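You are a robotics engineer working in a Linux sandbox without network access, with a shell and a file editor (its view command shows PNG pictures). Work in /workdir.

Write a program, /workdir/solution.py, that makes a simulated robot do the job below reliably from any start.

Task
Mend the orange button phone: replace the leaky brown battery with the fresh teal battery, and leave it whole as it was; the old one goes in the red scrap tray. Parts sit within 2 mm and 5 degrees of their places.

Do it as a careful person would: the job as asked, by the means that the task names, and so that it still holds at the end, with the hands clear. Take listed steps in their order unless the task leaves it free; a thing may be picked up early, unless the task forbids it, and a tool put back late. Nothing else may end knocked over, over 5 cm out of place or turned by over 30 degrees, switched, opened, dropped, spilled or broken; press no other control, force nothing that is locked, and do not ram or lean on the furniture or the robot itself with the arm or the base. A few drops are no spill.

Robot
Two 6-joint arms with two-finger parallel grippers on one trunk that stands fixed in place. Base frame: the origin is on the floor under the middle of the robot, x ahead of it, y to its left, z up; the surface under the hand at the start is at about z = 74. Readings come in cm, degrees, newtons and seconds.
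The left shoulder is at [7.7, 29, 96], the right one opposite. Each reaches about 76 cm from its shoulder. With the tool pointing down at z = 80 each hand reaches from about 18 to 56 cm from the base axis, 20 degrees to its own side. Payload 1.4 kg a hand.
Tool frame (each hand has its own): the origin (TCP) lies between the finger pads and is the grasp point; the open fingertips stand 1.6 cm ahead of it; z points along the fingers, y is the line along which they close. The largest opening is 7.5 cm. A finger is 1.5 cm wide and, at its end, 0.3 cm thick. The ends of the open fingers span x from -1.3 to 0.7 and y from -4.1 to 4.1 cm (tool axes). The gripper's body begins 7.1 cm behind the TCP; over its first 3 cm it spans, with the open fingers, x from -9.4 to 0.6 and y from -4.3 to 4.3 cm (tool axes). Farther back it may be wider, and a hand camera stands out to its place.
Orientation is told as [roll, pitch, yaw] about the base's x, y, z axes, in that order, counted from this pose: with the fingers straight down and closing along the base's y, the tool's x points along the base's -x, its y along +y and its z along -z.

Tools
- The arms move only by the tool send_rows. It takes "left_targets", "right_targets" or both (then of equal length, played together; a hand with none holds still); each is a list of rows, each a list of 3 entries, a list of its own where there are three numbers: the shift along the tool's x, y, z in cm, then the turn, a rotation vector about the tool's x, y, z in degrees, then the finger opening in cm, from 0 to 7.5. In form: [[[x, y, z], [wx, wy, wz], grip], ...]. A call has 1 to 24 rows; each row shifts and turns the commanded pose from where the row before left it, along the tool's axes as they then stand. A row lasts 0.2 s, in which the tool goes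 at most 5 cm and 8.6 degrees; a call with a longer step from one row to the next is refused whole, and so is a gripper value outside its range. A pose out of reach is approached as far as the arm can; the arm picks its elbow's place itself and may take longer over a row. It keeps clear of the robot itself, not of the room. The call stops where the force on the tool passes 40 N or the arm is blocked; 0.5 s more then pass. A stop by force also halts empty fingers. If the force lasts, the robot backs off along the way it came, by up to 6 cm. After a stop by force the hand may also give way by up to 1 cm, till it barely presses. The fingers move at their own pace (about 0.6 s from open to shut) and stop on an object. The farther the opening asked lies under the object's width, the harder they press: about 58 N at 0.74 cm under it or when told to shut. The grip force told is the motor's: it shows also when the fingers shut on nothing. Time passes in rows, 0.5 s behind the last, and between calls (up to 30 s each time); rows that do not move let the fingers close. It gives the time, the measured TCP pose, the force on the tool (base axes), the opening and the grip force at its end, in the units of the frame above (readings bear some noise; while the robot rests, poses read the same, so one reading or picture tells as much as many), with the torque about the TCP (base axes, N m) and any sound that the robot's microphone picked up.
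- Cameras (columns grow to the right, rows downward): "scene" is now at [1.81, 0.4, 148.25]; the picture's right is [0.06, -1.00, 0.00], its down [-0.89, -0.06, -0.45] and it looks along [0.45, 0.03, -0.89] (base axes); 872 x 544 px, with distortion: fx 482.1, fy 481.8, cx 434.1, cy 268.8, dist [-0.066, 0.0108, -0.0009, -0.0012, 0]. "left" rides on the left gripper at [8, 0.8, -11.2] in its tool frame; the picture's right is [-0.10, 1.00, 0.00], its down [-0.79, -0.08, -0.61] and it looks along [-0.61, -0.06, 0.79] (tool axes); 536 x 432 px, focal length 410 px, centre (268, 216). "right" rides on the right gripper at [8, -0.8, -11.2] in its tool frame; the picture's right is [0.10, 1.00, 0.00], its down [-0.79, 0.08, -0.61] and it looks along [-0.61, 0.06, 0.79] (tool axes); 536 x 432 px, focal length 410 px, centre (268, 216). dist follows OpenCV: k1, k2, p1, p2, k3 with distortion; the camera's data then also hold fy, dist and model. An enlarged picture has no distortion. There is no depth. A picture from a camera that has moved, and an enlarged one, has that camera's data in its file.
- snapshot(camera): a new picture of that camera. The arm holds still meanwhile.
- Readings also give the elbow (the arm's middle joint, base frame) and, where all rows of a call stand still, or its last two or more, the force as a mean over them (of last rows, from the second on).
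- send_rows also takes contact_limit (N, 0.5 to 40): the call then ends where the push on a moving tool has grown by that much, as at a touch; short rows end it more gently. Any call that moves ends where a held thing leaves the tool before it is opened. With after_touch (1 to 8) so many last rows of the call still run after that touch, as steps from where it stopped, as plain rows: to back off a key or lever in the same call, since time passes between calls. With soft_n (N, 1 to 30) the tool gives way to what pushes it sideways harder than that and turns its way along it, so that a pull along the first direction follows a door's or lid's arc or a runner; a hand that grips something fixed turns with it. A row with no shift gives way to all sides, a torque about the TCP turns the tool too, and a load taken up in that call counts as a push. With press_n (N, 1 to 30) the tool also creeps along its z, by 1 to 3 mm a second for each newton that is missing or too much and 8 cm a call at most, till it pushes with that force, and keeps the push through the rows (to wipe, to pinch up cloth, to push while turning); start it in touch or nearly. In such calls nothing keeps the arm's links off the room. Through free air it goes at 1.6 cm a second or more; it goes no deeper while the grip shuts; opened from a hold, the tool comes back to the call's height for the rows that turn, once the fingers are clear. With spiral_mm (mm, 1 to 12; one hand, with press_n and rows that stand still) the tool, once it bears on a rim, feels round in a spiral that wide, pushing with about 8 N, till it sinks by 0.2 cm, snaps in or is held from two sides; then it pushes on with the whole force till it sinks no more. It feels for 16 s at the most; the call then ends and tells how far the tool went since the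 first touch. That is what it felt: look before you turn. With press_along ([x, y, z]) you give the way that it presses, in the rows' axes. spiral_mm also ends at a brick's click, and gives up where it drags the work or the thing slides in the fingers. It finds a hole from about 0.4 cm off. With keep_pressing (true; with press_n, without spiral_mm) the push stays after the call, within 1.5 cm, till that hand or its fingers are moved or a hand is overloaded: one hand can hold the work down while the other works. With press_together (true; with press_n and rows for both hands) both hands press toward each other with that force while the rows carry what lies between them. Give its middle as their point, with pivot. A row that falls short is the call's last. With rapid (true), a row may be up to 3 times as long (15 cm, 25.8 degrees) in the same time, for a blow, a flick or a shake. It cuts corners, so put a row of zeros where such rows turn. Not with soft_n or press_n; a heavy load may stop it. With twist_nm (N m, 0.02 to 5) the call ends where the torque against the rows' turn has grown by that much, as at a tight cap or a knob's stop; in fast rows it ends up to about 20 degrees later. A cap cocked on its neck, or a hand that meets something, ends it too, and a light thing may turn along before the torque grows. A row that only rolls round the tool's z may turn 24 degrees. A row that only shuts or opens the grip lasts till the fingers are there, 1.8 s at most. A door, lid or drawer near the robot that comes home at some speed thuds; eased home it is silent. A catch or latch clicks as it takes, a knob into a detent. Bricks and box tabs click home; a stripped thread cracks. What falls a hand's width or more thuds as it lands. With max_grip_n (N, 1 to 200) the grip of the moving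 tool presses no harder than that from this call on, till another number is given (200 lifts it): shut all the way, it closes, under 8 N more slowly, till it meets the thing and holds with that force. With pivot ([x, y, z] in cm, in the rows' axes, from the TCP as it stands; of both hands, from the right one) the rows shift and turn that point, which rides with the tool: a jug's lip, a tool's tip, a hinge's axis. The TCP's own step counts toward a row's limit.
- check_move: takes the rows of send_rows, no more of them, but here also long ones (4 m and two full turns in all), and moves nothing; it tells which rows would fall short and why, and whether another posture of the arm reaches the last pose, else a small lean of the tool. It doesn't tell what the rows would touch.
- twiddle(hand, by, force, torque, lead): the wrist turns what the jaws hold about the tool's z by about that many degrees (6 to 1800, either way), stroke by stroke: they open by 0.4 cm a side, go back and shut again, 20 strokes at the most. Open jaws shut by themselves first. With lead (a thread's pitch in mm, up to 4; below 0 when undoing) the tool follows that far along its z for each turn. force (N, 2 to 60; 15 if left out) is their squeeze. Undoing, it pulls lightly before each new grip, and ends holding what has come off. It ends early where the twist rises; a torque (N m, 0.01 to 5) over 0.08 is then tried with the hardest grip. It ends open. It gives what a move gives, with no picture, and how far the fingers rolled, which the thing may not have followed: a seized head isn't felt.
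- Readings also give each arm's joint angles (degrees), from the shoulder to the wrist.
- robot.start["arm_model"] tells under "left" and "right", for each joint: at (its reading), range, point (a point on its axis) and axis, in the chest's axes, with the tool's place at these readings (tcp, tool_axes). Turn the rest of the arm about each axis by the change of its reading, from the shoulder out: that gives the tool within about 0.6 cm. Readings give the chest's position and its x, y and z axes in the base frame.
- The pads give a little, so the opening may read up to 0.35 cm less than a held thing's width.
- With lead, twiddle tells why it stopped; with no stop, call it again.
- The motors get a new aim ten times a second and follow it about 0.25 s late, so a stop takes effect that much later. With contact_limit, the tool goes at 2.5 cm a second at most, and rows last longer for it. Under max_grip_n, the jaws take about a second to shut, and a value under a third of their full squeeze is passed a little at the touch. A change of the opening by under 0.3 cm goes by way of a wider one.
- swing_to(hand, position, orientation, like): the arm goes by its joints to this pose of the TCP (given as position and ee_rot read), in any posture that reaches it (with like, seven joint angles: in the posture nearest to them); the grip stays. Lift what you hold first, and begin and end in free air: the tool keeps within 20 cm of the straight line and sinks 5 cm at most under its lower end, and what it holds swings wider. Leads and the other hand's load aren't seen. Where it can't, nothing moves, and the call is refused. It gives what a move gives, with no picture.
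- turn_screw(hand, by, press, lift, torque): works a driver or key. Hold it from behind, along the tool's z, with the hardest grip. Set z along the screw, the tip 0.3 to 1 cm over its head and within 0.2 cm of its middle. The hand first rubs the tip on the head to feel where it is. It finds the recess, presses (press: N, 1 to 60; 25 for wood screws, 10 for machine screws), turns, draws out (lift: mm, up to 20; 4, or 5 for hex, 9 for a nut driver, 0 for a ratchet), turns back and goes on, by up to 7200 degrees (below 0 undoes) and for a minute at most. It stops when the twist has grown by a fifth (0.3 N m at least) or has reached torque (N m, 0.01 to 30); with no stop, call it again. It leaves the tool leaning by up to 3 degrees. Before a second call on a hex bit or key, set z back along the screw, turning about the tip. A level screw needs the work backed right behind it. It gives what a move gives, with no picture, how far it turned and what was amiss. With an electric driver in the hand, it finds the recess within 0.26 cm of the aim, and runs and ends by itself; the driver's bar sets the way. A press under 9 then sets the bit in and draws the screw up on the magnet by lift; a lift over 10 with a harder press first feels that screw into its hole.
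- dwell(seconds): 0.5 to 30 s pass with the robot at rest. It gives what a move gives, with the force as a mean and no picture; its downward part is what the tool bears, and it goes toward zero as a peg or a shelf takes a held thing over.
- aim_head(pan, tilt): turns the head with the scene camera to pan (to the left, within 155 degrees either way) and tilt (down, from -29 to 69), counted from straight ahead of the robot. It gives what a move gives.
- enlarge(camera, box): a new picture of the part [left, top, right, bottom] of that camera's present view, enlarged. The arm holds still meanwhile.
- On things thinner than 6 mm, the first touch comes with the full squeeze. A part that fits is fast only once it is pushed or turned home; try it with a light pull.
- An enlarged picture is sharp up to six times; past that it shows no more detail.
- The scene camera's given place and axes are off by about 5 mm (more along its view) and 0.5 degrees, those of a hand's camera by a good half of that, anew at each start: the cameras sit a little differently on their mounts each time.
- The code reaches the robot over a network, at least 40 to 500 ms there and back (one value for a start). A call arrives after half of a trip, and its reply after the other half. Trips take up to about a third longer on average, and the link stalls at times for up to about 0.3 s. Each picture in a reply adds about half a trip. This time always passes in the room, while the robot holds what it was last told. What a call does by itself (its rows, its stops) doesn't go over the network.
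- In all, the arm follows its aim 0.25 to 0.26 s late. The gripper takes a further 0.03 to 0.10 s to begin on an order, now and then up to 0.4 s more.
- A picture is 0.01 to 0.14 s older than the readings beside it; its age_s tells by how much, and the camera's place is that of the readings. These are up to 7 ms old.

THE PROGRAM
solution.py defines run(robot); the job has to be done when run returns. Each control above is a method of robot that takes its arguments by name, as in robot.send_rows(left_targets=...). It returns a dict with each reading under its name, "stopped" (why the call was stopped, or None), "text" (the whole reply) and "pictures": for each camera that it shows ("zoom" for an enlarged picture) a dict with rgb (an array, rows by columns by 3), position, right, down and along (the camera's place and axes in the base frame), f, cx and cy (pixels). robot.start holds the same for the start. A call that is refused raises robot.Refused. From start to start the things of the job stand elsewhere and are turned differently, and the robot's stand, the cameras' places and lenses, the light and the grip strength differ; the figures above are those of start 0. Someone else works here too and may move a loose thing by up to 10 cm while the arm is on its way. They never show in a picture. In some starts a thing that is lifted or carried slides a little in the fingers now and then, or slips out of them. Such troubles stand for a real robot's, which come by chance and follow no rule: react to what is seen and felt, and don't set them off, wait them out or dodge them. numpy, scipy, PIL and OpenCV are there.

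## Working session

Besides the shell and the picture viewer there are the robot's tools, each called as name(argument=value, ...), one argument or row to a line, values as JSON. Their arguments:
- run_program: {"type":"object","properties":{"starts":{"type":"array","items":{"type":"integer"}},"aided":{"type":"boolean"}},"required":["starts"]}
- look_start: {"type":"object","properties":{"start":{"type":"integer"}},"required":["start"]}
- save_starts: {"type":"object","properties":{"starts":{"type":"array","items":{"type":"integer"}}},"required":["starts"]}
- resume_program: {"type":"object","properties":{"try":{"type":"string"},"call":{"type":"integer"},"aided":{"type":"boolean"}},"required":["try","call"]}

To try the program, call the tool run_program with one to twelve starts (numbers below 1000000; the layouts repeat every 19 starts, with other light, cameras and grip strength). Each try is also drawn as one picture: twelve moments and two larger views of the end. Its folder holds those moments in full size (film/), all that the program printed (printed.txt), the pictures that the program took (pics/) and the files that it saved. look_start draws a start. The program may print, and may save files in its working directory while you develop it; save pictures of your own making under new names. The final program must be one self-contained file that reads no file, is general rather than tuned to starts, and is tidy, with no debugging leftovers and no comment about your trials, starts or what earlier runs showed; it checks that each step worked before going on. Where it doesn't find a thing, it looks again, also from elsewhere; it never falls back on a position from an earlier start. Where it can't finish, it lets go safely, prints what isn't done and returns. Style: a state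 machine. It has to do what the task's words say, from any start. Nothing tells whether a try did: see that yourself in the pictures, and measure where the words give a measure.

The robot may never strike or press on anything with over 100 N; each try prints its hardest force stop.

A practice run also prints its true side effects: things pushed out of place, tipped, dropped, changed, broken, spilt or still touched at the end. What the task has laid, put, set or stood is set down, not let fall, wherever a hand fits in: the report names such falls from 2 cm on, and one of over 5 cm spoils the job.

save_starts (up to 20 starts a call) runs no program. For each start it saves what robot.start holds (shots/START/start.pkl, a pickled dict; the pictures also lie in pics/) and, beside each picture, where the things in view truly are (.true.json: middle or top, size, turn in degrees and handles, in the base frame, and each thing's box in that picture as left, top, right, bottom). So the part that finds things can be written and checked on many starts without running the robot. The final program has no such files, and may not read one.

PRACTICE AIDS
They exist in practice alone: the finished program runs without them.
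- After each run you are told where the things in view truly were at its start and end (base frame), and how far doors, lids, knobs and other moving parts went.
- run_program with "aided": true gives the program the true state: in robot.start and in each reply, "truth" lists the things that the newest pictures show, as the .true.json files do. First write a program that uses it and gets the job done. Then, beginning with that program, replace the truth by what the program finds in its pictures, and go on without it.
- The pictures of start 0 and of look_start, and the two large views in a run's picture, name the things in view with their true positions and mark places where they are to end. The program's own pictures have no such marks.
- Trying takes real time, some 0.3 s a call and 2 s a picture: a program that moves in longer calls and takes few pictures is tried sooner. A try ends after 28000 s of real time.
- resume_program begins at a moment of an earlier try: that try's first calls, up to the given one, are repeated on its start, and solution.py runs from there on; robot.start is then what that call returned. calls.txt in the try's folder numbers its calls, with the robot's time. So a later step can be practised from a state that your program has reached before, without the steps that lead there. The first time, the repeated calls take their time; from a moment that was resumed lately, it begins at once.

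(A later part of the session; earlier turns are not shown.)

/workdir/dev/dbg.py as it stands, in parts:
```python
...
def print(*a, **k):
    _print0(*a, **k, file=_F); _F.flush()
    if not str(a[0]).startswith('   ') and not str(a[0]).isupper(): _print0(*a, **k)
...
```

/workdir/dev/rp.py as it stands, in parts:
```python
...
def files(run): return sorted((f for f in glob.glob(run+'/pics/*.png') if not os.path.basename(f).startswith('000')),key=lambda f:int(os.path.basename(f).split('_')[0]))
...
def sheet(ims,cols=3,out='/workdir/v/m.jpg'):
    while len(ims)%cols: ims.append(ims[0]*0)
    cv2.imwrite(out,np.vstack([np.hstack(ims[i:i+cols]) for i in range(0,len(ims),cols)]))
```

```bash
cd /workdir; cat src/c_task.py; cat dev/dbg.py
```

```text
# ---------------------------------------------------------------- planning

# How deep the fingertips go beside each part, and how hard they squeeze it.
GRIP_DEPTH = {COVER: 0.45, OLD: 0.3, FRESH: 0.3}
SQUEEZE = {COVER: 25, OLD: 20, FRESH: 20}
# How high a carried part's underside passes above the phone's top, without and with the tray on its way.
OVER_PHONE, OVER_TRAY = 1.2, 2.0


def within(pose, thing, thing_pose, margin):
    """Whether the pose lies over the thing's footprint, grown by this margin."""
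    return np.all(abs((inv(thing_pose) @ pose)[:2, 3]) < np.array(thing.size[:2]) / 2 + margin)


def fingertip_on_head(side, yaw, slant, azimuth):
    """The pose, in the phone's frame, of shut fingers that lean in from one side to hold the head down."""
    leaning = turn(z=azimuth * side) @ turn(y=slant) @ turn(z=(yaw - azimuth) * side)
    return shift(3.0, 0.6 * side) @ leaning @ DOWN @ shift(z=-1.6)


def plan_opening(hands, phone, tray):
    """The hand that lifts the cover, its grip, and the other hand's pose on the head, with most room around them."""
    plans = []
    for lifter in hands:
        holder = lifter.other
        grips = [(pitch, shift(0.7) @ astride(0.65, pitch)) for pitch in (16, 22, 28, 35)]
        grips = [(pitch, grip, lifter.arm.posture(phone @ BACK @ grip, 5)) for pitch, grip in grips
                 if lifter.arm.ease(phone @ BACK @ grip)]
        for yaw, slant, azimuth in product((-45, -30, -15, 0, 15, 30), (42, 48, 55), (30, 45, 65, 85, 100, 115)):
            touch = fingertip_on_head(holder.side, yaw, slant, azimuth)
            if not (grips and 55 < azimuth - yaw < 125 and holder.arm.ease(phone @ touch)):
                continue
            holding, holder_ease = holder.arm.posture(phone @ touch, 0)
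            body = holding[holding[:, 3] > 1.2]
            floor = [TABLE + (4 if within(shift(*ball[:3]), TRAY, tray, ball[3] + 1) else 2) for ball in body]
            headroom = (body[:, 2] - body[:, 3] - floor).min()
            room = 2 * min(headroom, 1) + 0.6 * min(holder.arm.before_leaflet(holding), 5)
            for pitch, grip, (lifting, lifter_ease) in grips:
                between = min(gap(lifting[lifting[:, 3] > 0.95], holding), 3)
                merit = room + between + 1.5 * (holder_ease + lifter_ease) - 0.03 * (slant + abs(pitch - 28))
                if between > 0.3:
                    plans.append((merit, lifter, grip, touch))
    if not plans:
        raise Trouble("the two hands cannot both reach the phone")
    return max(plans, key=lambda plan: plan[0])[1:]


Grasp = namedtuple("Grasp", "ease hand grip")


def grasps_of(hands, part, pose, off_centre=0.0):
    """The grasps that reach a part, the easiest and most upright first."""
    grasps, depth = [], GRIP_DEPTH[part] * (1 - lean(pose) / 90)
    for way, pitch, hand in product((0, 180), (0, 12, 25), hands):
        grip = shift(off_centre) @ turn(z=way) @ astride(depth, pitch)
        grasps.append(Grasp(hand.arm.ease(pose @ grip) * (1 - pitch / 250), hand, grip))
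    return sorted((grasp for grasp in grasps if grasp.ease), key=lambda grasp: -grasp.ease)


def way_off_walls(part, pose, phone, tray):
    """The way, in its own frame, to draw a part beside which the phone or the tray's wall leaves a finger no room."""
    for thing, where, length, margin in ((OPEN, phone, 0.6, 0.2), (TRAY, tray, 2.5, 1.2)):
        beside = [shift(x, side * (part.size[1] / 2 + 0.5)) for x in (-length, 0, length) for side in (1, -1)]
        taken = [point[:3, 3] for point in beside if within(pose @ point, thing, where, margin)
                 and not (thing is TRAY and within(pose @ point, thing, where, -1.8))]
        if taken:
            way = -np.sum(taken, 0) - (0.01, 0, 0)
            return 4 * way / norm(way)
    return None


def easiest_goal(hand, grip, goals):
    """The ease and the goal that suits this grip best; earlier goals are preferred."""
    return max(((hand.arm.ease(goal @ grip) * 0.97 ** i, goal) for i, goal in enumerate(goals)), key=lambda pair: pair[0])


# ---------------------------------------------------------------- the job

State = Enum("State", "PREPARE SURVEY LIFT_COVER FIND_PART DRAW_CLEAR TAKE_PART PUT_ASIDE SCRAP_OLD SEAT_FRESH "
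                      "SEAT_COVER FASTEN_COVER INSPECT RECOVER GIVE_UP DONE")
DELIVERY = {OLD: State.SCRAP_OLD, FRESH: State.SEAT_FRESH, COVER: State.SEAT_COVER}
HOME = {FRESH: BAY, COVER: BACK}
MOST_TROUBLES, MOST_IN_ONE_STAGE = 30, 8


class Repair:
    """The job as a state machine. Each state has a method of its name, which gives the next state."""

    def __init__(self, robot):
        self.link = Link(robot)
        self.hands = right, left = Hand(self.link, "right"), Hand(self.link, "left")
        right.pair_with(left)
        left.pair_with(right)
        self.head = Head(self.link, self.hands)
        self.hand = right  # the one at work
        self.overview = self.phone = self.tray = None
        self.to_do = [OLD, FRESH, COVER]  # the parts that have yet to get to their places
        self.closed, self.cover_aside = True, False
        self.part, self.place, self.way = COVER, None, None  # the part in work, its pose, and the way to draw it clear
        self.blocked = self.drawn = 0  # how often that part could not be gripped, and was drawn clear
        self.troubles, self.failed = Counter(), None

    def step(self, state):
        try:
            return getattr(self, state.name.lower())()
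        except Trouble as trouble:
            print(f"  trouble: {trouble}")
            self.failed, stage = state, (state, len(self.to_do))
            self.troubles[stage] += 1
            self.blocked += isinstance(trouble, Blocked)
            hopeless = sum(self.troubles.values()) >= MOST_TROUBLES or self.troubles[stage] >= MOST_IN_ONE_STAGE
            return State.GIVE_UP if hopeless else State.RECOVER

    # Helpers

    def locate(self, *things, hints=()):
        """The first of these things that is found, and its pose. The head looks round, then the hands do."""
        for hand in self.hands:
            hand.park()
        for pan, tilt in ((0, 62), (25, 58), (-25, 58)):
            self.head.aim(pan, tilt)
            view = self.head.look()
            self.overview = self.overview if pan else view
            for thing in things:
                pose = self.head.find(thing, view, hints)
                if pose is not None:
                    return thing, pose
        for hand, y in product(self.hands, (28, 8)):
            hand.other.park()
            hand.go(shift(38, y * hand.side, TABLE + 14) @ DOWN, within=2)
            view = hand.look()
            for thing in things:
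                seen = best_of(search(view, thing, (36, y * hand.side, TABLE + thing.top), 20))
                if seen.quality > GOOD:
                    hand.park()
                    return thing, seen.pose
        raise Trouble(f"the {things[0].name} is nowhere to be seen")

    def goals_for(self, part):
        if part is OLD:
            return [shift(*self.tray[:2, 3], TABLE + 1) @ turn(z=way + yaw) for yaw in (0, -25, 25, -50, 50) for way in (0, 180)]
        return [self.phone @ HOME[part]]

    def resting_place(self, hand, part, grip, shunned=()):
        """A free place that this grip reaches, and from which some hand can take the part on to its goal."""
        points = [point for point in free_places(self.overview, self.phone)
                  if all(apart(shift(*point), other) > 7 for other in shunned)]
        aligned = heading(self.phone) + np.array([0, 30, -30])
        for least, some, yaws in ((0.7, points[:100], aligned), (0.3, points, aligned), (0, points[::5], (0, 45, -45, 90, -90))):
            for point, yaw in product(some, yaws):
                pose = shift(*point) @ shift(z=part.size[2]) @ turn(z=yaw)
                if hand.arm.ease(pose @ grip) > least and self.direct_grasp(part, pose).ease > least:
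                    return pose
        return None

    def direct_grasp(self, part, pose, off_centre=0.0):
        """The easiest grasp that takes the part from here to its goal. The tray calls for less precision."""
        best = Grasp(0, None, None)
        for ease, hand, grip in grasps_of(self.hands, part, pose, off_centre):
            if ease > best.ease:
                at_goal = easiest_goal(hand, grip, self.goals_for(part))[0] ** (0.2 if part is OLD else 1)
                best = max(best, Grasp(min(ease, at_goal), hand, grip), key=lambda grasp: grasp.ease)
        return best

    def choose_grip(self, part, pose):
        """A hand, its grip and the state that follows: straight to the goal, or else by way of a free place."""
        off_centre = (0, -1.2, 1.2)[self.blocked % 3]
        ease, hand, grip = self.direct_grasp(part, pose, off_centre)
        hides_phone = part is not OLD and not self.closed and within(pose, OPEN, self.phone, 2)
        if ease and part is self.to_do[0] and not hides_phone:
            return hand, grip, DELIVERY[part]
        for _, hand, grip in grasps_of(self.hands, part, pose, off_centre):
            if self.resting_place(hand, part, grip) is not None:
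                return hand, grip, State.PUT_ASIDE
        raise Trouble(f"no hand can take the {part.name} to its place")

    def way_clear(self, part, pose):
        """The way, in its own frame, to draw a part so that the fingers fit beside it, or None.

        A part on the phone or one that leans is better gripped as it is, since drawing could flip it.
        """
        if within(pose, OPEN, self.phone, 0) or lean(pose) > 5 and self.blocked < 3 or self.drawn > 3:
            return None
        way = way_off_walls(part, pose, self.phone, self.tray)
        if way is None and self.blocked:
            strips = (pose @ shift(y=side * (part.size[1] / 2 + 1)) for side in (1, -1))
            bare_left, bare_right = (self.overview.share("table", strip, 2, 0.5) for strip in strips)
            way = (0, np.copysign(4, bare_left - bare_right), 0) if abs(bare_left - bare_right) > 0.4 else None
        if self.blocked > 2 or way is not None and self.drawn % 3 == 2:
            return -np.copysign(6, (inv(pose) @ self.phone)[0, 3]), 0, 0
        return way

    def carry(self, goal):
        start = self.hand.pose @ self.hand.hold
        way = [shift(*point) for point in np.linspace(start[:3, 3], goal[:3, 3], 20)]
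        room = OVER_TRAY if any(within(point, TRAY, self.tray, 6) for point in way) else OVER_PHONE
        self.hand.carry(goal, self.phone[2, 3] + room)

    def carry_to_phone(self, spot_on_it):
        """Bring the held part over the phone, also where that has been moved meanwhile."""
        for _ in range(3):
            self.carry(self.phone @ spot_on_it)
            before, self.phone = self.phone, self.hand.track(OPEN, self.phone)
            if apart(before, self.phone) < 1.5:
                return
            if not self.hand.arm.ease(self.phone @ spot_on_it @ inv(self.hand.hold)):
                break
        raise Trouble("the phone has moved out of the hand's reach")

    def cover_error(self):
        """How far the held cover is from its place."""
        self.phone = self.hand.track(OPEN, self.phone)
        return offset(inv(self.phone) @ self.hand.pose @ self.hand.hold, BACK)

    def pull_cover(self):
        """Pull in small steps, each of which undoes the soft arm's drift, and stop before the phone comes along."""
        hand, start, risen = self.hand, self.hand.pose, 0
        for _ in range(6):
            if self.link.catch == "pop" or risen > 1:
                break
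            hand.move(shift(z=risen + 0.9) @ start, 0.3)
            risen = hand.pose[2, 3] - start[2, 3]
        if self.link.catch != "pop" and self.cover_error()[2] < 0.6:
            raise Trouble("the cover does not come off")

    def check_battery(self):
        """Make sure, from close above, that the fresh battery lies flat in its bay."""
        view = self.hand.look()
        self.phone = self.hand.track(OPEN, self.phone, view)
        fresh = follow(view, FRESH, self.phone @ BAY, TRACKED)
        error = offset(inv(self.phone) @ fresh.pose, BAY) if fresh.quality > FAIR else np.full(6, np.inf)
        if np.any(abs(error - (0, 0, -0.15, 0, 0, 0)) > (0.25, 0.25, 0.3, 1.8, 1.8, 4)):
            self.to_do = [FRESH, COVER]
            raise Trouble("the fresh battery does not lie in its bay")

    # States

    def prepare(self):
        for hand in self.hands:
            hand.calibrate()
            hand.park()
        return State.SURVEY

    def survey(self):
        """With both hands out of the way, see how things stand. A part that has fallen on the phone may hide it."""
        _, self.tray = self.locate(TRAY)
        for hand in self.hands:
            hand.arm.leaflet = find_leaflet(self.overview)
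        if OLD in self.to_do and self.cover_aside and holds_old_battery(self.overview, self.tray):
            self.to_do.remove(OLD)
        look, pose = self.locate(CLOSED, OPEN) if self.phone is None else self.locate(CLOSED, OPEN, self.part)
        if look is self.part and not within(pose, OPEN, self.phone, 3):
            look, pose = self.locate(CLOSED, OPEN)
        self.closed = look is CLOSED
        self.phone = self.phone if look is self.part else pose
        if not self.to_do:
            return State.INSPECT
        return State.LIFT_COVER if self.closed and FRESH in self.to_do else State.FIND_PART

    def lift_cover(self):
        """One fingertip holds the phone's head down while the other hand pulls the cover off its catch."""
        lifter, grip, touch = plan_opening(self.hands, self.phone, self.tray)
        self.hand, holder, self.part, self.cover_aside = lifter, lifter.other, COVER, False
        holder.asked_opening, lifter.asked_opening = 5.0, 7.3
        standby = shift(2, 4 * holder.side) @ touch
        held = still(CLOSED, self.phone, holder.hover(CLOSED, self.phone, standby))
        holder.jaws(0, 3, max_grip_n=20)
        self.phone = still(CLOSED, self.phone, lifter.hover(CLOSED, self.phone, BACK @ grip))
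        self.phone = lifter.straddle(COVER, CLOSED, self.phone, BACK @ grip)
        lifter.clasp(COVER, self.phone @ BACK, 45)
        held = holder.track(CLOSED, held)
        holder.way_out = shift(z=HOVER) @ held @ standby
        holder.go(held @ shift(0.5, 0, 1.5) @ touch, 1.0)
        held = holder.align(CLOSED, held, shift(z=0.5) @ touch, (0.3, 0.4, 0.4))
        force = min(14 + 3 * self.troubles[State.LIFT_COVER, len(self.to_do)], 23)
        holder.press(force, held[:3, :3] @ (-0.05, 0.2 * holder.side, -1), 20, keep_pressing=True)
        self.pull_cover()
        for x, y in ((-0.2, 0), (-0.5, 3.5)):
            lifter.go(self.phone @ shift(x, y * lifter.side, 2.3) @ BACK @ inv(lifter.hold), 0.7)
        holder.park()
        self.link.catch = "pop"
        return State.PUT_ASIDE

    def find_part(self):
        """Find the next part; first, though, a cover that lies astray. See whether the fingers fit beside it."""
        part = self.to_do[0] if self.closed or self.cover_aside else COVER
        in_bay = [self.phone @ BAY] if part is OLD and not self.closed else []
        self.part, self.place = self.locate(part, hints=in_bay)
        self.way = self.way_clear(self.part, self.place)
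        return State.TAKE_PART if self.way is None else State.DRAW_CLEAR

    def draw_clear(self):
        self.blocked, self.drawn = 0, self.drawn + 1
        for _, hand, grip in grasps_of(self.hands, self.part, self.place):
            if hand.arm.ease(self.place @ shift(*self.way) @ grip):
                self.hand, hand.asked_opening = hand, 5.0
                pose = still(self.part, self.place, hand.hover(self.part, self.place, grip))
                hand.draw(self.part, pose, grip, self.way)
                return State.SURVEY
        return State.TAKE_PART

    def take_part(self):
        part, pose = self.part, self.place
        for _ in range(3):
            self.hand, grip, following = self.choose_grip(part, pose)
            hand = self.hand
            hand.other.park()
            hand.asked_opening = part.size[1] + 2.5
            if following in (State.SEAT_FRESH, State.SEAT_COVER) and not self.closed:
                self.phone = still(OPEN, self.phone, hand.hover(OPEN, self.phone, HOME[part] @ grip))
                if part is COVER:
                    self.check_battery()
            guess, pose = pose, hand.hover(part, pose, grip)
            if not has_moved(guess, pose):
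                self.cover_aside = self.cover_aside and part is not COVER
                hand.clasp(part, hand.straddle(part, part, pose, grip), SQUEEZE[part])
                self.blocked = self.drawn = 0
                return State.FASTEN_COVER if part is COVER and self.closed else following
        raise Trouble(f"the {part.name} does not stay in one place")

    def put_aside(self):
        hand, part, shunned = self.hand, self.hand.part, []
        while len(shunned) < 4 and (goal := self.resting_place(hand, part, inv(hand.hold), shunned)) is not None:
            self.carry(goal)
            if hand.look().share("table", goal @ shift(z=-part.size[2]), 4.2, 3.2) > 0.85:
                hand.set_down()
                self.cover_aside = self.cover_aside or part is COVER
                return State.SURVEY
            shunned.append(goal)
        raise Trouble(f"there is no free place for the {part.name}")

    def scrap_old(self):
        hand = self.hand
        for _ in range(4):
            ease, goal = easiest_goal(hand, inv(hand.hold), self.goals_for(OLD))
            if not ease:
                break
            self.carry(goal)
            view, rim = hand.look(), shift(z=TRAY.size[2] - 1) @ goal
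            if view.share("red", rim, 4.2, 3.7) > 0.95:
                laid = hand.set_down()
                if not within(hand.track(OLD, laid), OLD, laid, 0):
                    raise Trouble("the old battery has not stayed in the tray")
                self.to_do.remove(OLD)
                return State.SURVEY
            seen = next(spot(view, TRAY, rim[:3, 3], 16, 16, least=0.1), None)
            if seen is None:
                break
            self.tray = seen.pose
        raise Trouble("the tray is no longer where the hand can get at it")

    def seat_fresh(self):
        """The battery goes down till it lies in the bay or the fingertips stand on the bay's walls."""
        self.carry_to_phone(BAY)
        self.phone = self.hand.seat(self.phone, BAY, 0.6, (0.14, 0.12), np.clip(self.hand.grip_depth - 0.17, 0.15, 0.33))
        self.hand.release()
        self.hand.rise(3)
        self.check_battery()
        self.to_do.remove(FRESH)
        return State.SURVEY

    def seat_cover(self):
        """The cover comes down a little short of the phone's head, so that it cannot catch on it."""
        self.carry_to_phone(shift(-1) @ BACK)
        self.phone = self.hand.seat(self.phone, shift(-0.25) @ BACK, 0.8, (0.22, 0.16), 0.3)
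        return State.FASTEN_COVER

    def fasten_cover(self):
        """Slide the cover home. Unless its catch is heard, press it and try it with a light pull."""
        hand = self.hand
        for force in (0, 0, 0, 8, 0, 0, 16):
            if self.link.catch == "snap":
                break
            self.cover_error()
            hand.nudge(self.phone @ shift(z=-0.1) @ BACK @ inv(hand.hold))
            if force:
                hand.press(force, -self.phone[:3, 2])
                hand.lift_off()
                if abs(self.cover_error()[2]) < 0.2:
                    self.link.catch = "snap"
                    hand.lower()
        if self.link.catch != "snap":
            raise Trouble("the cover's catch does not take")
        hand.release()
        hand.rise(3)
        self.to_do.remove(COVER)
        return State.SURVEY

    def inspect(self):
        if not self.closed:
            self.to_do.append(COVER)
            raise Trouble("the phone is not closed")
        if not holds_old_battery(self.overview, self.tray) and not within(self.locate(OLD)[1], TRAY, self.tray, -1):
            self.to_do.append(OLD)
            raise Trouble("the old battery is not in the tray")
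        print("The phone has its fresh battery and is closed; the old battery is in the scrap tray.")
        return State.DONE

    def recover(self):
        """Free the hands. A part that is surely loose goes to a free place; any other is set down where it is."""
        hand = self.hand
        if hand.part and self.failed is State.LIFT_COVER and self.link.catch != "pop":
            hand.lower()
        hand.other.park()
        if hand.part and self.failed in (State.SCRAP_OLD, State.SEAT_FRESH, State.SEAT_COVER) and self.link.catch != "snap":
            return State.PUT_ASIDE
        if hand.part:
            hand.set_down()
        elif hand.pose[2, 3] < TABLE + 7:
            hand.jaws(min(max(hand.opening, hand.asked_opening) + 0.5, 7.5), 3)
        return State.SURVEY if all(each.mount is not None for each in self.hands) else State.PREPARE

    def give_up(self):
        for hand in (self.hand.other, self.hand):
            with suppress(Trouble):
                if hand.part:
                    hand.set_down()
                hand.park()
        print("Not done:", ", ".join(f"the {part.name} is not in its place" for part in self.to_do) or "the last check")
        return State.DONE


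def run(robot):
    repair, state = Repair(robot), State.PREPARE
    while state is not State.DONE:
        print(state.name)
        state = repair.step(state)


# ======== development logging ========
import sys as _sys, pickle as _pickle, time as _time
np.set_printoptions(precision=2, suppress=True, linewidth=200)
_F = open('log.txt', 'w'); _print0 = print
def print(*a, **k):
    _print0(*a, **k, file=_F); _F.flush()
    if not str(a[0]).startswith('   ') and not str(a[0]).isupper(): _print0(*a, **k)
_LOG = []; _N = [0]; _TRUTH = {}
def _who(d=2):
    f = _sys._getframe(d); names = []
    while f and len(names) < 3:
        if not f.f_code.co_name.startswith(('<', '_')): names.append(f.f_code.co_name)
        f = f.f_back
    return '<'.join(names)
def _tr(r):
    for t in r.get('truth', []) or []:
        if 'centre' in t and any(k in t['name'] for k in ('phone', 'battery', 'tray', 'pad')) and 'leaflet' not in t['name']:
            v = (t['centre'], t['yaw'] + 90, t['tilt'], t['foot_top_z'])
            if _TRUTH.get(t['name']) != v: print('        TRUE', t['name'], *v)
            _TRUTH[t['name']] = v
_act0 = Link.act
def _act(self, control, **a):
    r = _act0(self, control, **a)
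    h = 'left' if 'left_targets' in a else 'right' if 'right_targets' in a else None
    if h:
        extra = [l for l in r['text'].split('\n') if not l.startswith(('left_', 'right_', 'chest', 'head', 'clock', 'left joints', 'right joints')) and l.strip()]
        rows = np.array([[*x[0], *x[1]] for x in a[h + '_targets']])
        print('      %s t%.0f %s n%d by' % (h[0].upper(), r['clock'], _who(3), len(rows)), rows.sum(0), '->', r[h + '_position'], r[h + '_ee_rot'], 'F', r[h + '_ft_force'], 'w', r[h + '_width'], (r['stopped'] or '')[:60], [e[:100] for e in extra if 'stopped in row' not in e] or '')
    _tr(r); return r
Link.act = _act
def _picture(self, camera, box=None):
    r = self.robot.snapshot(camera=camera) if box is None else self.robot.enlarge(camera=camera, box=[float(e) for e in box])
    _N[0] += 1; _tr(r); p = r['pictures'][camera if box is None else 'zoom']; _LAST[:] = [p]
    return p
_LAST = []
Link.picture = _picture
_vinit = View.__init__
def _vi(self, picture, pose=None):
    _vinit(self, picture, pose); self.n = _N[0]; self.meta = {k: v for k, v in picture.items() if k != 'rgb'}
View.__init__ = _vi
def _note(kind, view, thing, guess, s, doubt=None):
    _LOG.append(dict(kind=kind, n=view.n, meta=view.meta, cam=view.pose, hidden=np.packbits(view.hidden), thing=thing.name, guess=guess, pose=s.pose, q=s.quality, doubt=doubt, truth=dict(_TRUTH)))
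    print('    #%d %s %s q%.2f' % (view.n, kind, thing.name, s.quality), to_six(s.pose) if s.pose is not None else None, _who(3))
_follow0, _rec0, _off0, _spot0 = follow, recognise, offset, spot
_holds0 = holds_old_battery
def holds_old_battery(view, tray):
    s = _holds0(view, tray); print('    #%d holds_old' % view.n, s); return s
def follow(view, thing, last, doubt):
    s = _follow0(view, thing, last, doubt); _note('follow', view, thing, last, s, doubt); return s
def recognise(view, thing, rough):
    s = _rec0(view, thing, rough); _note('recognise', view, thing, rough, s); return s
def spot(view, thing, *a, **k):
    s = list(islice(_spot0(view, thing, *a, **k), 30)); print('    #%d spot %s' % (view.n, thing.name), [(round(x.quality, 2), to_six(x.pose)[[0, 1, 5]]) for x in s[:4]]); return iter(s)
def offset(a, b):
    e = _off0(a, b)
    if _sys._getframe(1).f_code.co_name not in ('solve', 'move', 'nudge'): print('   ERR', e, _who())
    return e
_share0 = View.share
def _share(self, colour, *a):
    s = _share0(self, colour, *a); print('    #%d share %s %.2f' % (self.n, colour, s)); return s
View.share = _share
_run0 = run
def run(robot):
    _tr(robot.start)
    try: _run0(robot)
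    finally: _pickle.dump(_LOG, open('log.pkl', 'wb')); print('pictures', _N[0])
```

```bash
cd /workdir; ls runs/042_start149 | head; grep -n "FASTEN_COVER" runs/042_start149/log.txt; awk '/^FASTEN_COVER/{f++} f==1' runs/042_start149/log.txt | cut -c1-220 | head -70
```

```text
calls.txt
film
film.png
log.pkl
log.txt
pics
printed.txt
solution.py
491:FASTEN_COVER
741:FASTEN_COVER
FASTEN_COVER
    #112 follow cover q0.75 [ 35.12  -6.28  76.22   0.28   3.57 -31.12] look<track<cover_error
    #112 follow open phone q0.99 [ 36.66  -7.19  75.94   0.12   4.1  -31.53] track<cover_error<fasten_cover
   ERR [ 0.   -0.03  0.16  0.28 -0.46  0.42] cover_error<fasten_cover<step
      L t440 move<nudge<fasten_cover n3 by [-0.08  0.2   0.17  0.33  0.43  0.39] -> [35.44, -6.3, 77.23] [-0.9, -7.8, -31.3] F [-0.4, 1.3, -0.1] w 4.73  
        TRUE orange battery cover [34.6, -7.1, 75.8] -33.0 0 [75.4, 76.2]
    #113 follow cover q0.74 [ 35.23  -6.18  76.13   0.29   3.92 -31.43] look<track<cover_error
    #113 follow open phone q0.99 [ 36.79  -7.1   75.9    0.17   4.26 -31.38] track<cover_error<fasten_cover
   ERR [-0.02 -0.03  0.1   0.2  -0.29 -0.04] cover_error<fasten_cover<step
      L t442 move<nudge<fasten_cover n3 by [ 0.01  0.02  0.14  0.19  0.29 -0.06] -> [35.44, -6.32, 77.23] [-1.1, -7.5, -31.2] F [-1.7, 1.5, 1.0] w 4.73  
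        TRUE orange battery cover [34.6, -7.1, 75.8] -33.0 1 [75.4, 76.2]
    #114 follow cover q0.74 [ 35.22  -6.2   76.13   0.17   4.22 -31.35] look<track<cover_error
    #114 follow open phone q0.99 [ 36.77  -7.11  75.91   0.13   4.23 -31.37] track<cover_error<fasten_cover
   ERR [-0.01 -0.03  0.1   0.04 -0.    0.02] cover_error<fasten_cover<step
      L t444 move<nudge<fasten_cover n3 by [0.09 0.04 0.23 0.02 0.04 0.01] -> [35.44, -6.33, 77.2] [-1.1, -7.5, -31.2] F [-1.3, 1.5, 1.0] w 4.73  
    #115 follow cover q0.74 [ 35.22  -6.21  76.1    0.17   4.2  -31.35] look<track<cover_error
    #115 follow open phone q0.99 [ 36.76  -7.12  75.9    0.13   4.25 -31.39] track<cover_error<fasten_cover
   ERR [ 0.   -0.03  0.07  0.05 -0.04  0.05] cover_error<fasten_cover<step
      L t445 move<nudge<fasten_cover n3 by [0.03 0.02 0.12 0.04 0.03 0.03] -> [35.46, -6.33, 77.2] [-1.1, -7.5, -31.2] F [-0.9, 0.8, 1.2] w 4.73  
      L t448 press<fasten_cover<step n12 by [0. 0. 0. 0. 0. 0.] -> [35.46, -6.4, 77.07] [-1.2, -7.7, -31.2] F [-0.3, 0.3, 8.9] w 4.73  ['heard: snap']
        TRUE orange button phone [36.2, -8.2, 75.3] -33.0 0 [74.6, 76.1]
        TRUE fresh teal battery [35.0, -7.3, 75.6] -33.0 0 [75.3, 75.8]
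        TRUE orange battery cover [34.7, -7.2, 75.7] -33.0 0 [75.3, 76.1]
      L t450 move<lift_off<fasten_cover n4 by [-0.44 -0.11 -1.5   0.2  -0.59 -0.01] -> [35.44, -6.43, 77.14] [-1.3, -7.9, -31.2] F [0.2, -0.1, 1.8] w 4.73  
        TRUE fresh teal battery [35.0, -7.4, 75.6] -33.0 0 [75.3, 75.9]
      L t451 move<lift_off<fasten_cover n3 by [-0.14 -0.02 -0.99  0.    0.   -0.  ] -> [35.45, -6.35, 77.22] [-1.3, -7.8, -31.2] F [0.5, -0.5, 0.2] w 4.73  
        TRUE orange button phone [36.2, -8.1, 75.3] -33.0 0 [74.6, 76.1]
        TRUE fresh teal battery [34.9, -7.3, 75.6] -33.0 0 [75.3, 75.9]
      L t452 move<lift_off<fasten_cover n3 by [-0.14 -0.02 -0.99 -0.    0.   -0.  ] -> [35.16, -6.04, 77.61] [-0.9, -6.7, -31.3] F [-0.9, 0.4, -0.4] w 4.73  
        TRUE orange button phone [35.9, -7.7, 75.7] -33.0 1 [74.8, 76.5]
        TRUE fresh teal battery [34.6, -6.9, 76.0] -33.0 1 [75.6, 76.3]
        TRUE orange battery cover [34.3, -6.8, 76.1] -33.0 1 [75.6, 76.5]
      L t454 move<lift_off<fasten_cover n3 by [-0.12 -0.02 -0.99 -0.    0.   -0.  ] -> [35.19, -6.05, 78.59] [-1.0, -6.8, -31.3] F [-0.1, -0.4, -1.3] w 4.73  
        TRUE orange button phone [35.9, -7.8, 76.7] -33.0 1 [75.8, 77.5]
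        TRUE fresh teal battery [34.6, -7.0, 76.9] -33.0 1 [76.6, 77.3]
        TRUE orange battery cover [34.4, -6.8, 77.1] -33.0 1 [76.6, 77.5]
    #116 follow cover q0.85 [ 34.96  -5.92  77.49   0.37   4.69 -31.42] look<track<cover_error
    #116 follow open phone q0.39 [ 37.07  -7.09  75.88   0.36   4.39 -30.87] track<cover_error<fasten_cover
    #116 follow open phone q0.97 [ 36.52  -6.88  77.31   0.3    5.1  -31.53] seek<track<cover_error
   ERR [-0.04 -0.    0.03  0.17 -0.37  0.11] cover_error<fasten_cover<step
      L t455 move<lower<fasten_cover n3 by [ 0.33  0.09  1.02 -0.19  0.59  0.01] -> [35.14, -6.28, 78.46] [-1.1, -7.2, -31.4] F [-2.3, 1.7, 0.1] w 4.73  
        TRUE orange button phone [36.0, -7.9, 76.6] -33.0 1 [75.8, 77.4]
        TRUE fresh teal battery [34.8, -7.1, 76.9] -33.0 1 [76.6, 77.2]
        TRUE orange battery cover [34.5, -7.0, 77.0] -33.0 1 [76.6, 77.4]
      L t456 move<lower<fasten_cover n2 by [0.06 0.01 0.5  0.   0.   0.  ] -> [35.29, -6.15, 77.97] [-1.1, -7.2, -31.2] F [2.2, -2.5, -1.2] w 4.73  
        TRUE orange button phone [36.0, -7.9, 76.1] -33.0 1 [75.3, 76.9]
        TRUE fresh teal battery [34.7, -7.1, 76.3] -33.0 1 [76.0, 76.7]
        TRUE orange battery cover [34.5, -7.0, 76.5] -33.0 1 [76.0, 76.9]
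      L t457 move<lower<fasten_cover n2 by [ 0.06  0.01  0.5   0.    0.   -0.  ] -> [35.22, -6.21, 77.38] [-1.1, -7.3, -31.3] F [-0.5, -0.2, -1.1] w 4.73  
        TRUE orange button phone [36.0, -7.9, 75.5] -33.0 1 [74.7, 76.3]
        TRUE fresh teal battery [34.7, -7.1, 75.8] -33.0 1 [75.5, 76.1]
        TRUE orange battery cover [34.5, -7.0, 75.9] -33.0 1 [75.5, 76.3]
      L t458 move<lower<fasten_cover n2 by [ 0.06  0.01  0.5  -0.   -0.   -0.  ] -> [35.34, -6.31, 77.2] [-1.2, -7.5, -31.3] F [-0.9, 0.9, -0.4] w 4.73  
        TRUE orange button phone [36.1, -8.1, 75.4] -33.0 0 [74.6, 76.1]
        TRUE fresh teal battery [34.8, -7.2, 75.6] -33.0 0 [75.3, 75.9]
        TRUE orange battery cover [34.6, -7.1, 75.7] -33.0 0 [75.3, 76.1]
      L t459 move<lower<fasten_cover n2 by [0.07 0.01 0.5  0.   0.   0.  ] -> [35.34, -6.44, 77.13] [-1.3, -7.7, -31.3] F [-0.2, -0.4, 3.3] w 4.73  
        TRUE orange button phone [36.2, -8.1, 75.3] -33.0 0 [74.6, 76.1]
        TRUE fresh teal battery [34.9, -7.3, 75.6] -33.0 0 [75.3, 75.9]
        TRUE orange battery cover [34.6, -7.2, 75.7] -33.0 0 [75.3, 76.1]
      L t460 move<lower<fasten_cover n2 by [ 0.07  0.01  0.5  -0.    0.   -0.  ] -> [35.39, -6.4, 77.11] [-1.3, -7.7, -31.3] F [-0.4, 1.3, 5.5] w 4.73  
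        TRUE orange button phone [36.2, -8.2, 75.3] -33.0 0 [74.6, 76.1]
      L t462 move<lower<fasten_cover n2 by [ 0.07  0.01  0.5  -0.    0.   -0.  ] -> [35.4, -6.42, 77.09] [-1.3, -7.8, -31.3] F [-0.1, 0.2, 6.9] w 4.73  
        TRUE orange battery cover [34.7, -7.2, 75.7] -33.0 0 [75.3, 76.1]
      L t463 move<lower<fasten_cover n4 by [-0.43 -0.11 -1.4   0.2  -0.59 -0.01] -> [35.58, -6.44, 77.34] [-1.4, -7.9, -31.2] F [-2.5, 3.2, -0.7] w 4.73  
        TRUE orange button phone [36.3, -8.3, 75.5] -33.0 0 [74.7, 76.2]
        TRUE fresh teal battery [35.0, -7.4, 75.7] -33.0 0 [75.4, 76.0]
        TRUE orange battery cover [34.7, -7.3, 75.8] -33.0 0 [75.4, 76.2]
      L t465 jaws<release<fasten_cover n4 by [0. 0. 0. 0. 0. 0.] -> [35.49, -6.51, 77.3] [-1.4, -7.9, -31.3] F [-2.4, 2.5, 1.2] w 5.85  
        TRUE orange button phone [36.3, -8.3, 75.3] -33.0 0 [74.6, 76.1]
```

```bash
cd /workdir; cat dev/ctx.sh; cat dev/t25.py; cat dev/t43.py; cat dev/rp.py
```

```text
#!/bin/bash
# run pattern before after [nth]
grep -v has_moved /workdir/runs/$1/log.txt | sed -E 's/by \[[^]]*\] //; s/  +/ /g' | cut -c1-170 > /tmp/l
n=$(grep -n -E "$2" /tmp/l | sed -n "${5:-1}p" | cut -d: -f1); sed -n "$((n-$3)),$((n+$4))p" /tmp/l
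exec(open('/workdir/dev/rp.py').read())
ims=[]
for a in sys.argv[1:]:
    r,n,*k=a.split(':'); run=glob.glob('/workdir/runs/'+r)[0]
    es=[e for e in log(run) if e['n']==int(n)]
    if not es: ims.append(cv2.resize(cv2.imread(files(run)[int(n)-1]),(500,500))); continue
    e=es[int(k[0]) if k else 0]; v=view_of(run,e); im=overlay(v,THINGS[e['thing']],e['pose'])
    cv2.putText(im,'%s %s q%.2f'%(a,e['thing'],e['q']),(4,14),0,.5,(0,255,255),1); ims.append(im)
sheet(ims,3)
exec(open('/workdir/dev/rp.py').read())
ims=[]
for a in sys.argv[1:]:
    r,n=a.split(':'); run='/workdir/runs/'+r
    e=[e for e in log(run) if e['n']==int(n)][-1]; v=view_of(run,e); th=THINGS[e['thing']]
    px=v.project(corners_of(th,e['pose'])); c=(px.min(0)+px.max(0))/2; r=max((px.max(0)-px.min(0)).max()/2+10,30)
    ims.append(cv2.resize(cv2.getRectSubPix(np.ascontiguousarray(v.rgb[:,:,::-1]).astype('u1'),(int(2*r),int(2*r)),tuple(map(float,c))),(500,500),interpolation=cv2.INTER_CUBIC))
    ims.append(overlay(v,th,e['pose']))
sheet(ims,4 if len(ims)>2 else 2)
"""replay helpers"""
import json,sys,glob,pickle,os
exec(open('/workdir/src/a_vision.py').read()+open('/workdir/src/b_robot.py').read()+open('/workdir/src/c_task.py').read())
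np.set_printoptions(precision=2,suppress=True,linewidth=200)
THINGS={t.name:t for t in (CLOSED,OPEN,COVER,OLD,FRESH,TRAY)}
def files(run): return sorted((f for f in glob.glob(run+'/pics/*.png') if not os.path.basename(f).startswith('000')),key=lambda f:int(os.path.basename(f).split('_')[0]))
def log(run): return pickle.load(open(run+'/log.pkl','rb'))
def view_of(run,e):
    p=dict(e['meta']); p['rgb']=cv2.imread(files(run)[e['n']-1])[:,:,::-1]; v=View(p,e['cam'])
    v.hidden=np.unpackbits(e['hidden'])[:v.hidden.size].reshape(v.hidden.shape); return v
def overlay(v,thing,pose,k=3,crop=True):
    im=cv2.resize(np.ascontiguousarray((v.rgb*np.where(v.hidden,.6,1)[...,None])[:,:,::-1].astype('u1')),None,fx=k,fy=k,interpolation=cv2.INTER_CUBIC)
    edges=thing.models[0](place(inv(pose),v.pose[:3,3])); found,normals,seen,met=trace(v,edges,pose,2)
    px=v.project(place(pose,edges[:,:3])); ok=met&(abs(((px-found)*normals).sum(1))<1)
    for p,s,o in zip(px,seen,ok): cv2.circle(im,tuple(int(x) for x in (p+.5)*k),1,(0,255,0) if o else (0,0,255) if s else (128,128,128),-1)
    if crop:
        c=(px.min(0)+px.max(0))/2*k; r=max((px.max(0)-px.min(0)).max()/2*k+25,60)
        im=cv2.getRectSubPix(im,(int(2*r),int(2*r)),tuple(map(float,c))); im=cv2.resize(im,(500,500))
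    return im
def sheet(ims,cols=3,out='/workdir/v/m.jpg'):
    while len(ims)%cols: ims.append(ims[0]*0)
    cv2.imwrite(out,np.vstack([np.hstack(ims[i:i+cols]) for i in range(0,len(ims),cols)]))
```

```bash
cd /workdir; awk '/^FASTEN_COVER/{f++} f==1' runs/042_start149/log.txt | grep -v "^      [LR] t" | cut -c1-220 | sed -n '45,130p'
```

```text
        TRUE fresh teal battery [34.9, -7.3, 75.6] -33.0 0 [75.3, 75.9]
        TRUE orange battery cover [34.6, -7.2, 75.7] -33.0 0 [75.3, 76.1]
        TRUE orange button phone [36.2, -8.2, 75.3] -33.0 0 [74.6, 76.1]
        TRUE orange battery cover [34.7, -7.2, 75.7] -33.0 0 [75.3, 76.1]
        TRUE orange button phone [36.3, -8.3, 75.5] -33.0 0 [74.7, 76.2]
        TRUE fresh teal battery [35.0, -7.4, 75.7] -33.0 0 [75.4, 76.0]
        TRUE orange battery cover [34.7, -7.3, 75.8] -33.0 0 [75.4, 76.2]
        TRUE orange button phone [36.3, -8.3, 75.3] -33.0 0 [74.6, 76.1]
        TRUE fresh teal battery [35.0, -7.4, 75.6] -33.0 0 [75.3, 75.8]
        TRUE orange battery cover [34.7, -7.3, 75.7] -33.0 0 [75.3, 76.1]
SURVEY
    #117 spot scrap tray [(0.8, array([45., 14., 30.]))]
    #118 spot closed phone [(0.6, array([ 67.25, -23.5 , -10.  ]))]
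    #118 spot open phone []
    #118 spot cover [(0.74, array([ 66.25, -23.5 , -10.  ])), (0.46, array([69.75,  0.  , 60.  ]))]
    #119 spot closed phone [(0.59, array([ 67.5 , -23.75, -15.  ]))]
    #119 spot open phone []
    #119 spot cover [(0.71, array([ 66.5, -24. , -15. ]))]
    #120 spot closed phone [(0.61, array([ 67., -23., -10.]))]
    #120 spot open phone []
    #120 spot cover [(0.75, array([ 66.25, -22.75, -10.  ])), (0.47, array([69.75,  0.5 , 60.  ]))]
    #121 spot closed phone [(0.26, array([ 49. , -19.5,  45. ]))]
    #121 recognise closed phone q0.04 [  48.2   -19.63   76.02    0.11    0.02 -135.42] search<best_of<locate
    #121 spot open phone []
    #121 spot cover [(0.27, array([41. , -8.5, 55. ]))]
    #121 recognise cover q0.95 [  41.31   -8.06   75.11    1.68   -3.49 -123.13] search<best_of<locate
INSPECT
  trouble: the phone is not closed
RECOVER
SURVEY
    #122 spot scrap tray [(0.81, array([45., 14., 30.]))]
    #123 spot closed phone [(0.6, array([ 67.  , -23.25, -15.  ]))]
    #123 spot open phone []
    #123 spot cover [(0.73, array([ 66.5, -23.5, -10. ])), (0.46, array([69.75,  0.  , 60.  ]))]
    #124 spot closed phone [(0.59, array([ 67.5 , -23.75, -15.  ]))]
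    #124 spot open phone []
    #124 spot cover [(0.71, array([ 66.5 , -23.75, -10.  ]))]
    #125 spot closed phone [(0.61, array([ 67., -23., -10.]))]
    #125 spot open phone []
    #125 spot cover [(0.75, array([ 66.25, -22.75, -10.  ])), (0.47, array([69.75,  0.5 , 60.  ]))]
    #126 spot closed phone [(0.25, array([ 48.5, -20. ,  10. ]))]
    #126 recognise closed phone q0.07 [  47.65  -20.2    76.1    -0.19   -0.22 -168.76] search<best_of<locate
    #126 spot open phone []
    #126 spot cover [(0.26, array([41.25, -8.5 , 50.  ]))]
    #126 recognise cover q0.95 [41.4  -8.06 75.11 -3.38 -1.35 56.78] search<best_of<locate
FIND_PART
    #127 spot cover [(0.74, array([ 66.25, -23.5 , -15.  ])), (0.45, array([69.75,  0.  , 60.  ]))]
    #128 spot cover [(0.72, array([ 66.5, -24. , -15. ]))]
    #129 spot cover [(0.75, array([ 66.25, -22.75, -10.  ])), (0.47, array([69.75,  0.5 , 60.  ]))]
    #130 spot cover [(0.26, array([41. , -8.5, 55. ]))]
    #130 recognise cover q0.97 [  41.27   -7.97   75.12    1.82   -3.77 -122.88] search<best_of<locate
TAKE_PART
    #131 follow cover q0.30 [  40.62   -7.2    75.14    1.94   -3.25 -122.74] seek<hover<take_part
    #131 spot cover [(0.73, array([ 37.77,  -6.97, -30.  ])), (0.51, array([ 33.77,  -4.22, -35.  ]))]
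    #131 recognise cover q0.82 [ 36.71  -8.62  81.19 -34.62   8.85 -32.49] search<best_of<seek
    #131 recognise cover q0.98 [ 34.61  -5.14  75.61   2.84  -3.2  -33.31] search<best_of<seek
   ERR [-6.66  2.83  0.49 -2.2  -0.65 89.53] has_moved<take_part<step
    #132 follow cover q0.93 [ 34.88  -5.44  76.5    4.01  -3.95 -33.36] seek<hover<take_part
   ERR [ 0.27 -0.3   0.89  0.9  -1.03 -0.05] has_moved<take_part<step
    #133 follow cover q0.91 [ 34.69  -5.65  76.49   4.06  -3.79 -33.53] track<align<straddle
   ERR [-0.2  -0.21 -0.01  0.09  0.14 -0.16] has_moved<still<align
   ERR [-0.09  0.37 -0.02  0.1   0.03  0.15] align<straddle<take_part
    #134 follow cover q0.91 [ 34.7   -5.64  76.58   4.02  -3.87 -33.5 ] track<align<straddle
   ERR [ 0.01  0.01  0.09 -0.06 -0.07  0.03] has_moved<still<align
   ERR [-0.14  0.12 -0.07  0.01 -0.07  0.24] align<straddle<take_part
    #135 follow cover q0.89 [ 34.65  -5.77  76.48   3.98  -3.75 -33.57] track<align<straddle
   ERR [-0.05 -0.13 -0.1  -0.01  0.14 -0.07] has_moved<still<align
   ERR [ 0.04  0.1   0.14  0.39 -0.27  0.32] align<straddle<take_part
    #136 follow cover q0.89 [ 34.65  -5.79  76.48   3.91  -3.68 -33.66] track<align<straddle
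   ERR [-0.   -0.03 -0.   -0.04  0.09 -0.09] has_moved<still<align
   ERR [-0.03  0.02  0.03  0.16  0.05 -0.03] align<straddle<take_part
        TRUE orange button phone [36.3, -8.2, 75.3] -33.0 0 [74.6, 76.1]
        TRUE orange battery cover [34.8, -7.3, 75.7] -33.0 0 [75.3, 76.1]
    #137 follow cover q0.84 [ 34.63  -5.72  76.53   3.9   -3.68 -33.81] look<clasp<take_part
PUT_ASIDE
        TRUE orange button phone [36.2, -8.3, 77.9] -33.0 1 [77.1, 78.6]
        TRUE fresh teal battery [34.9, -7.5, 78.1] -33.0 1 [77.8, 78.4]
        TRUE orange battery cover [34.7, -7.3, 78.2] -33.0 1 [77.8, 78.6]
        TRUE orange button phone [36.3, -8.2, 78.4] -33.0 0 [77.7, 79.2]
        TRUE fresh teal battery [35.0, -7.4, 78.7] -33.0 0 [78.4, 79.0]
        TRUE orange battery cover [34.8, -7.3, 78.8] -33.0 0 [78.4, 79.2]
    #138 follow cover q0.88 [ 34.64  -5.67  79.71   3.88  -3.64 -33.82] look<carry<carry
        TRUE orange button phone [27.7, -0.3, 78.4] -31.0 4 [77.4, 79.3]
        TRUE fresh teal battery [26.4, 0.5, 78.6] -31.0 4 [78.2, 79.1]
        TRUE orange battery cover [26.1, 0.7, 78.8] -31.0 4 [78.2, 79.3]
        TRUE orange button phone [27.3, -0.1, 77.7] -31.0 6 [76.6, 78.7]
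```

```bash
cd /workdir; python3 - <<'E'
exec(open('dev/rp.py').read())
run='/workdir/runs/042_start149'; f=files(run)
ims=[cv2.resize(cv2.imread(f[i-1]),(872,544)) for i in (1+2,118,119,121)]
print([f[i-1] for i in (3,118,119,121)])
sheet(ims,2)
E
grep -n -m12 "spot closed\|recognise closed" runs/042_start149/log.txt | cut -c1-200
```

```text
['/workdir/runs/042_start149/pics/009_scene.png', '/workdir/runs/042_start149/pics/322_scene.png', '/workdir/runs/042_start149/pics/324_scene.png', '/workdir/runs/042_start149/pics/328_right.png']
13:    #4 spot closed phone [(0.6, array([ 67.25, -23.25, -15.  ]))]
15:    #5 spot closed phone [(0.59, array([ 67.5 , -23.75, -15.  ]))]
17:    #6 spot closed phone [(0.61, array([ 67., -23., -10.]))]
20:    #7 spot closed phone [(0.26, array([ 48.5, -18. ,  10. ])), (0.26, array([ 48.75, -37.  , -45.  ]))]
21:    #7 recognise closed phone q0.23 [ 50.38 -17.53  76.41   0.11   0.48  14.37] search<best_of<locate
22:    #7 recognise closed phone q0.00 None search<best_of<locate
25:    #8 spot closed phone [(0.88, array([ 38.75,  -4.5 , -30.  ])), (0.41, array([ 43.,  -7., -30.])), (0.38, array([ 34.5,  -2. , -30. ])), (0.25, array([49.  ,  2.75, 50.  ]))]
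26:    #8 recognise closed phone q1.00 [ 38.79  -4.52  76.29   0.39  -2.91 -31.73] search<best_of<locate
129:    #23 spot closed phone [(0.63, array([ 24. ,   0.5, -60. ])), (0.6, array([ 67. , -23.5, -15. ]))]
130:    #24 recognise closed phone q0.50 [ 24.95   0.38  74.19   5.34  10.02 118.46] find<locate<survey
131:    #24 spot closed phone [(0.66, array([ 23.75,   1.  , -60.  ])), (0.27, array([ 21.5 ,   5.25, -65.  ]))]
132:    #24 recognise closed phone q0.50 [ 24.95   0.38  74.19   5.34  10.04 118.46] search<best_of<find
```

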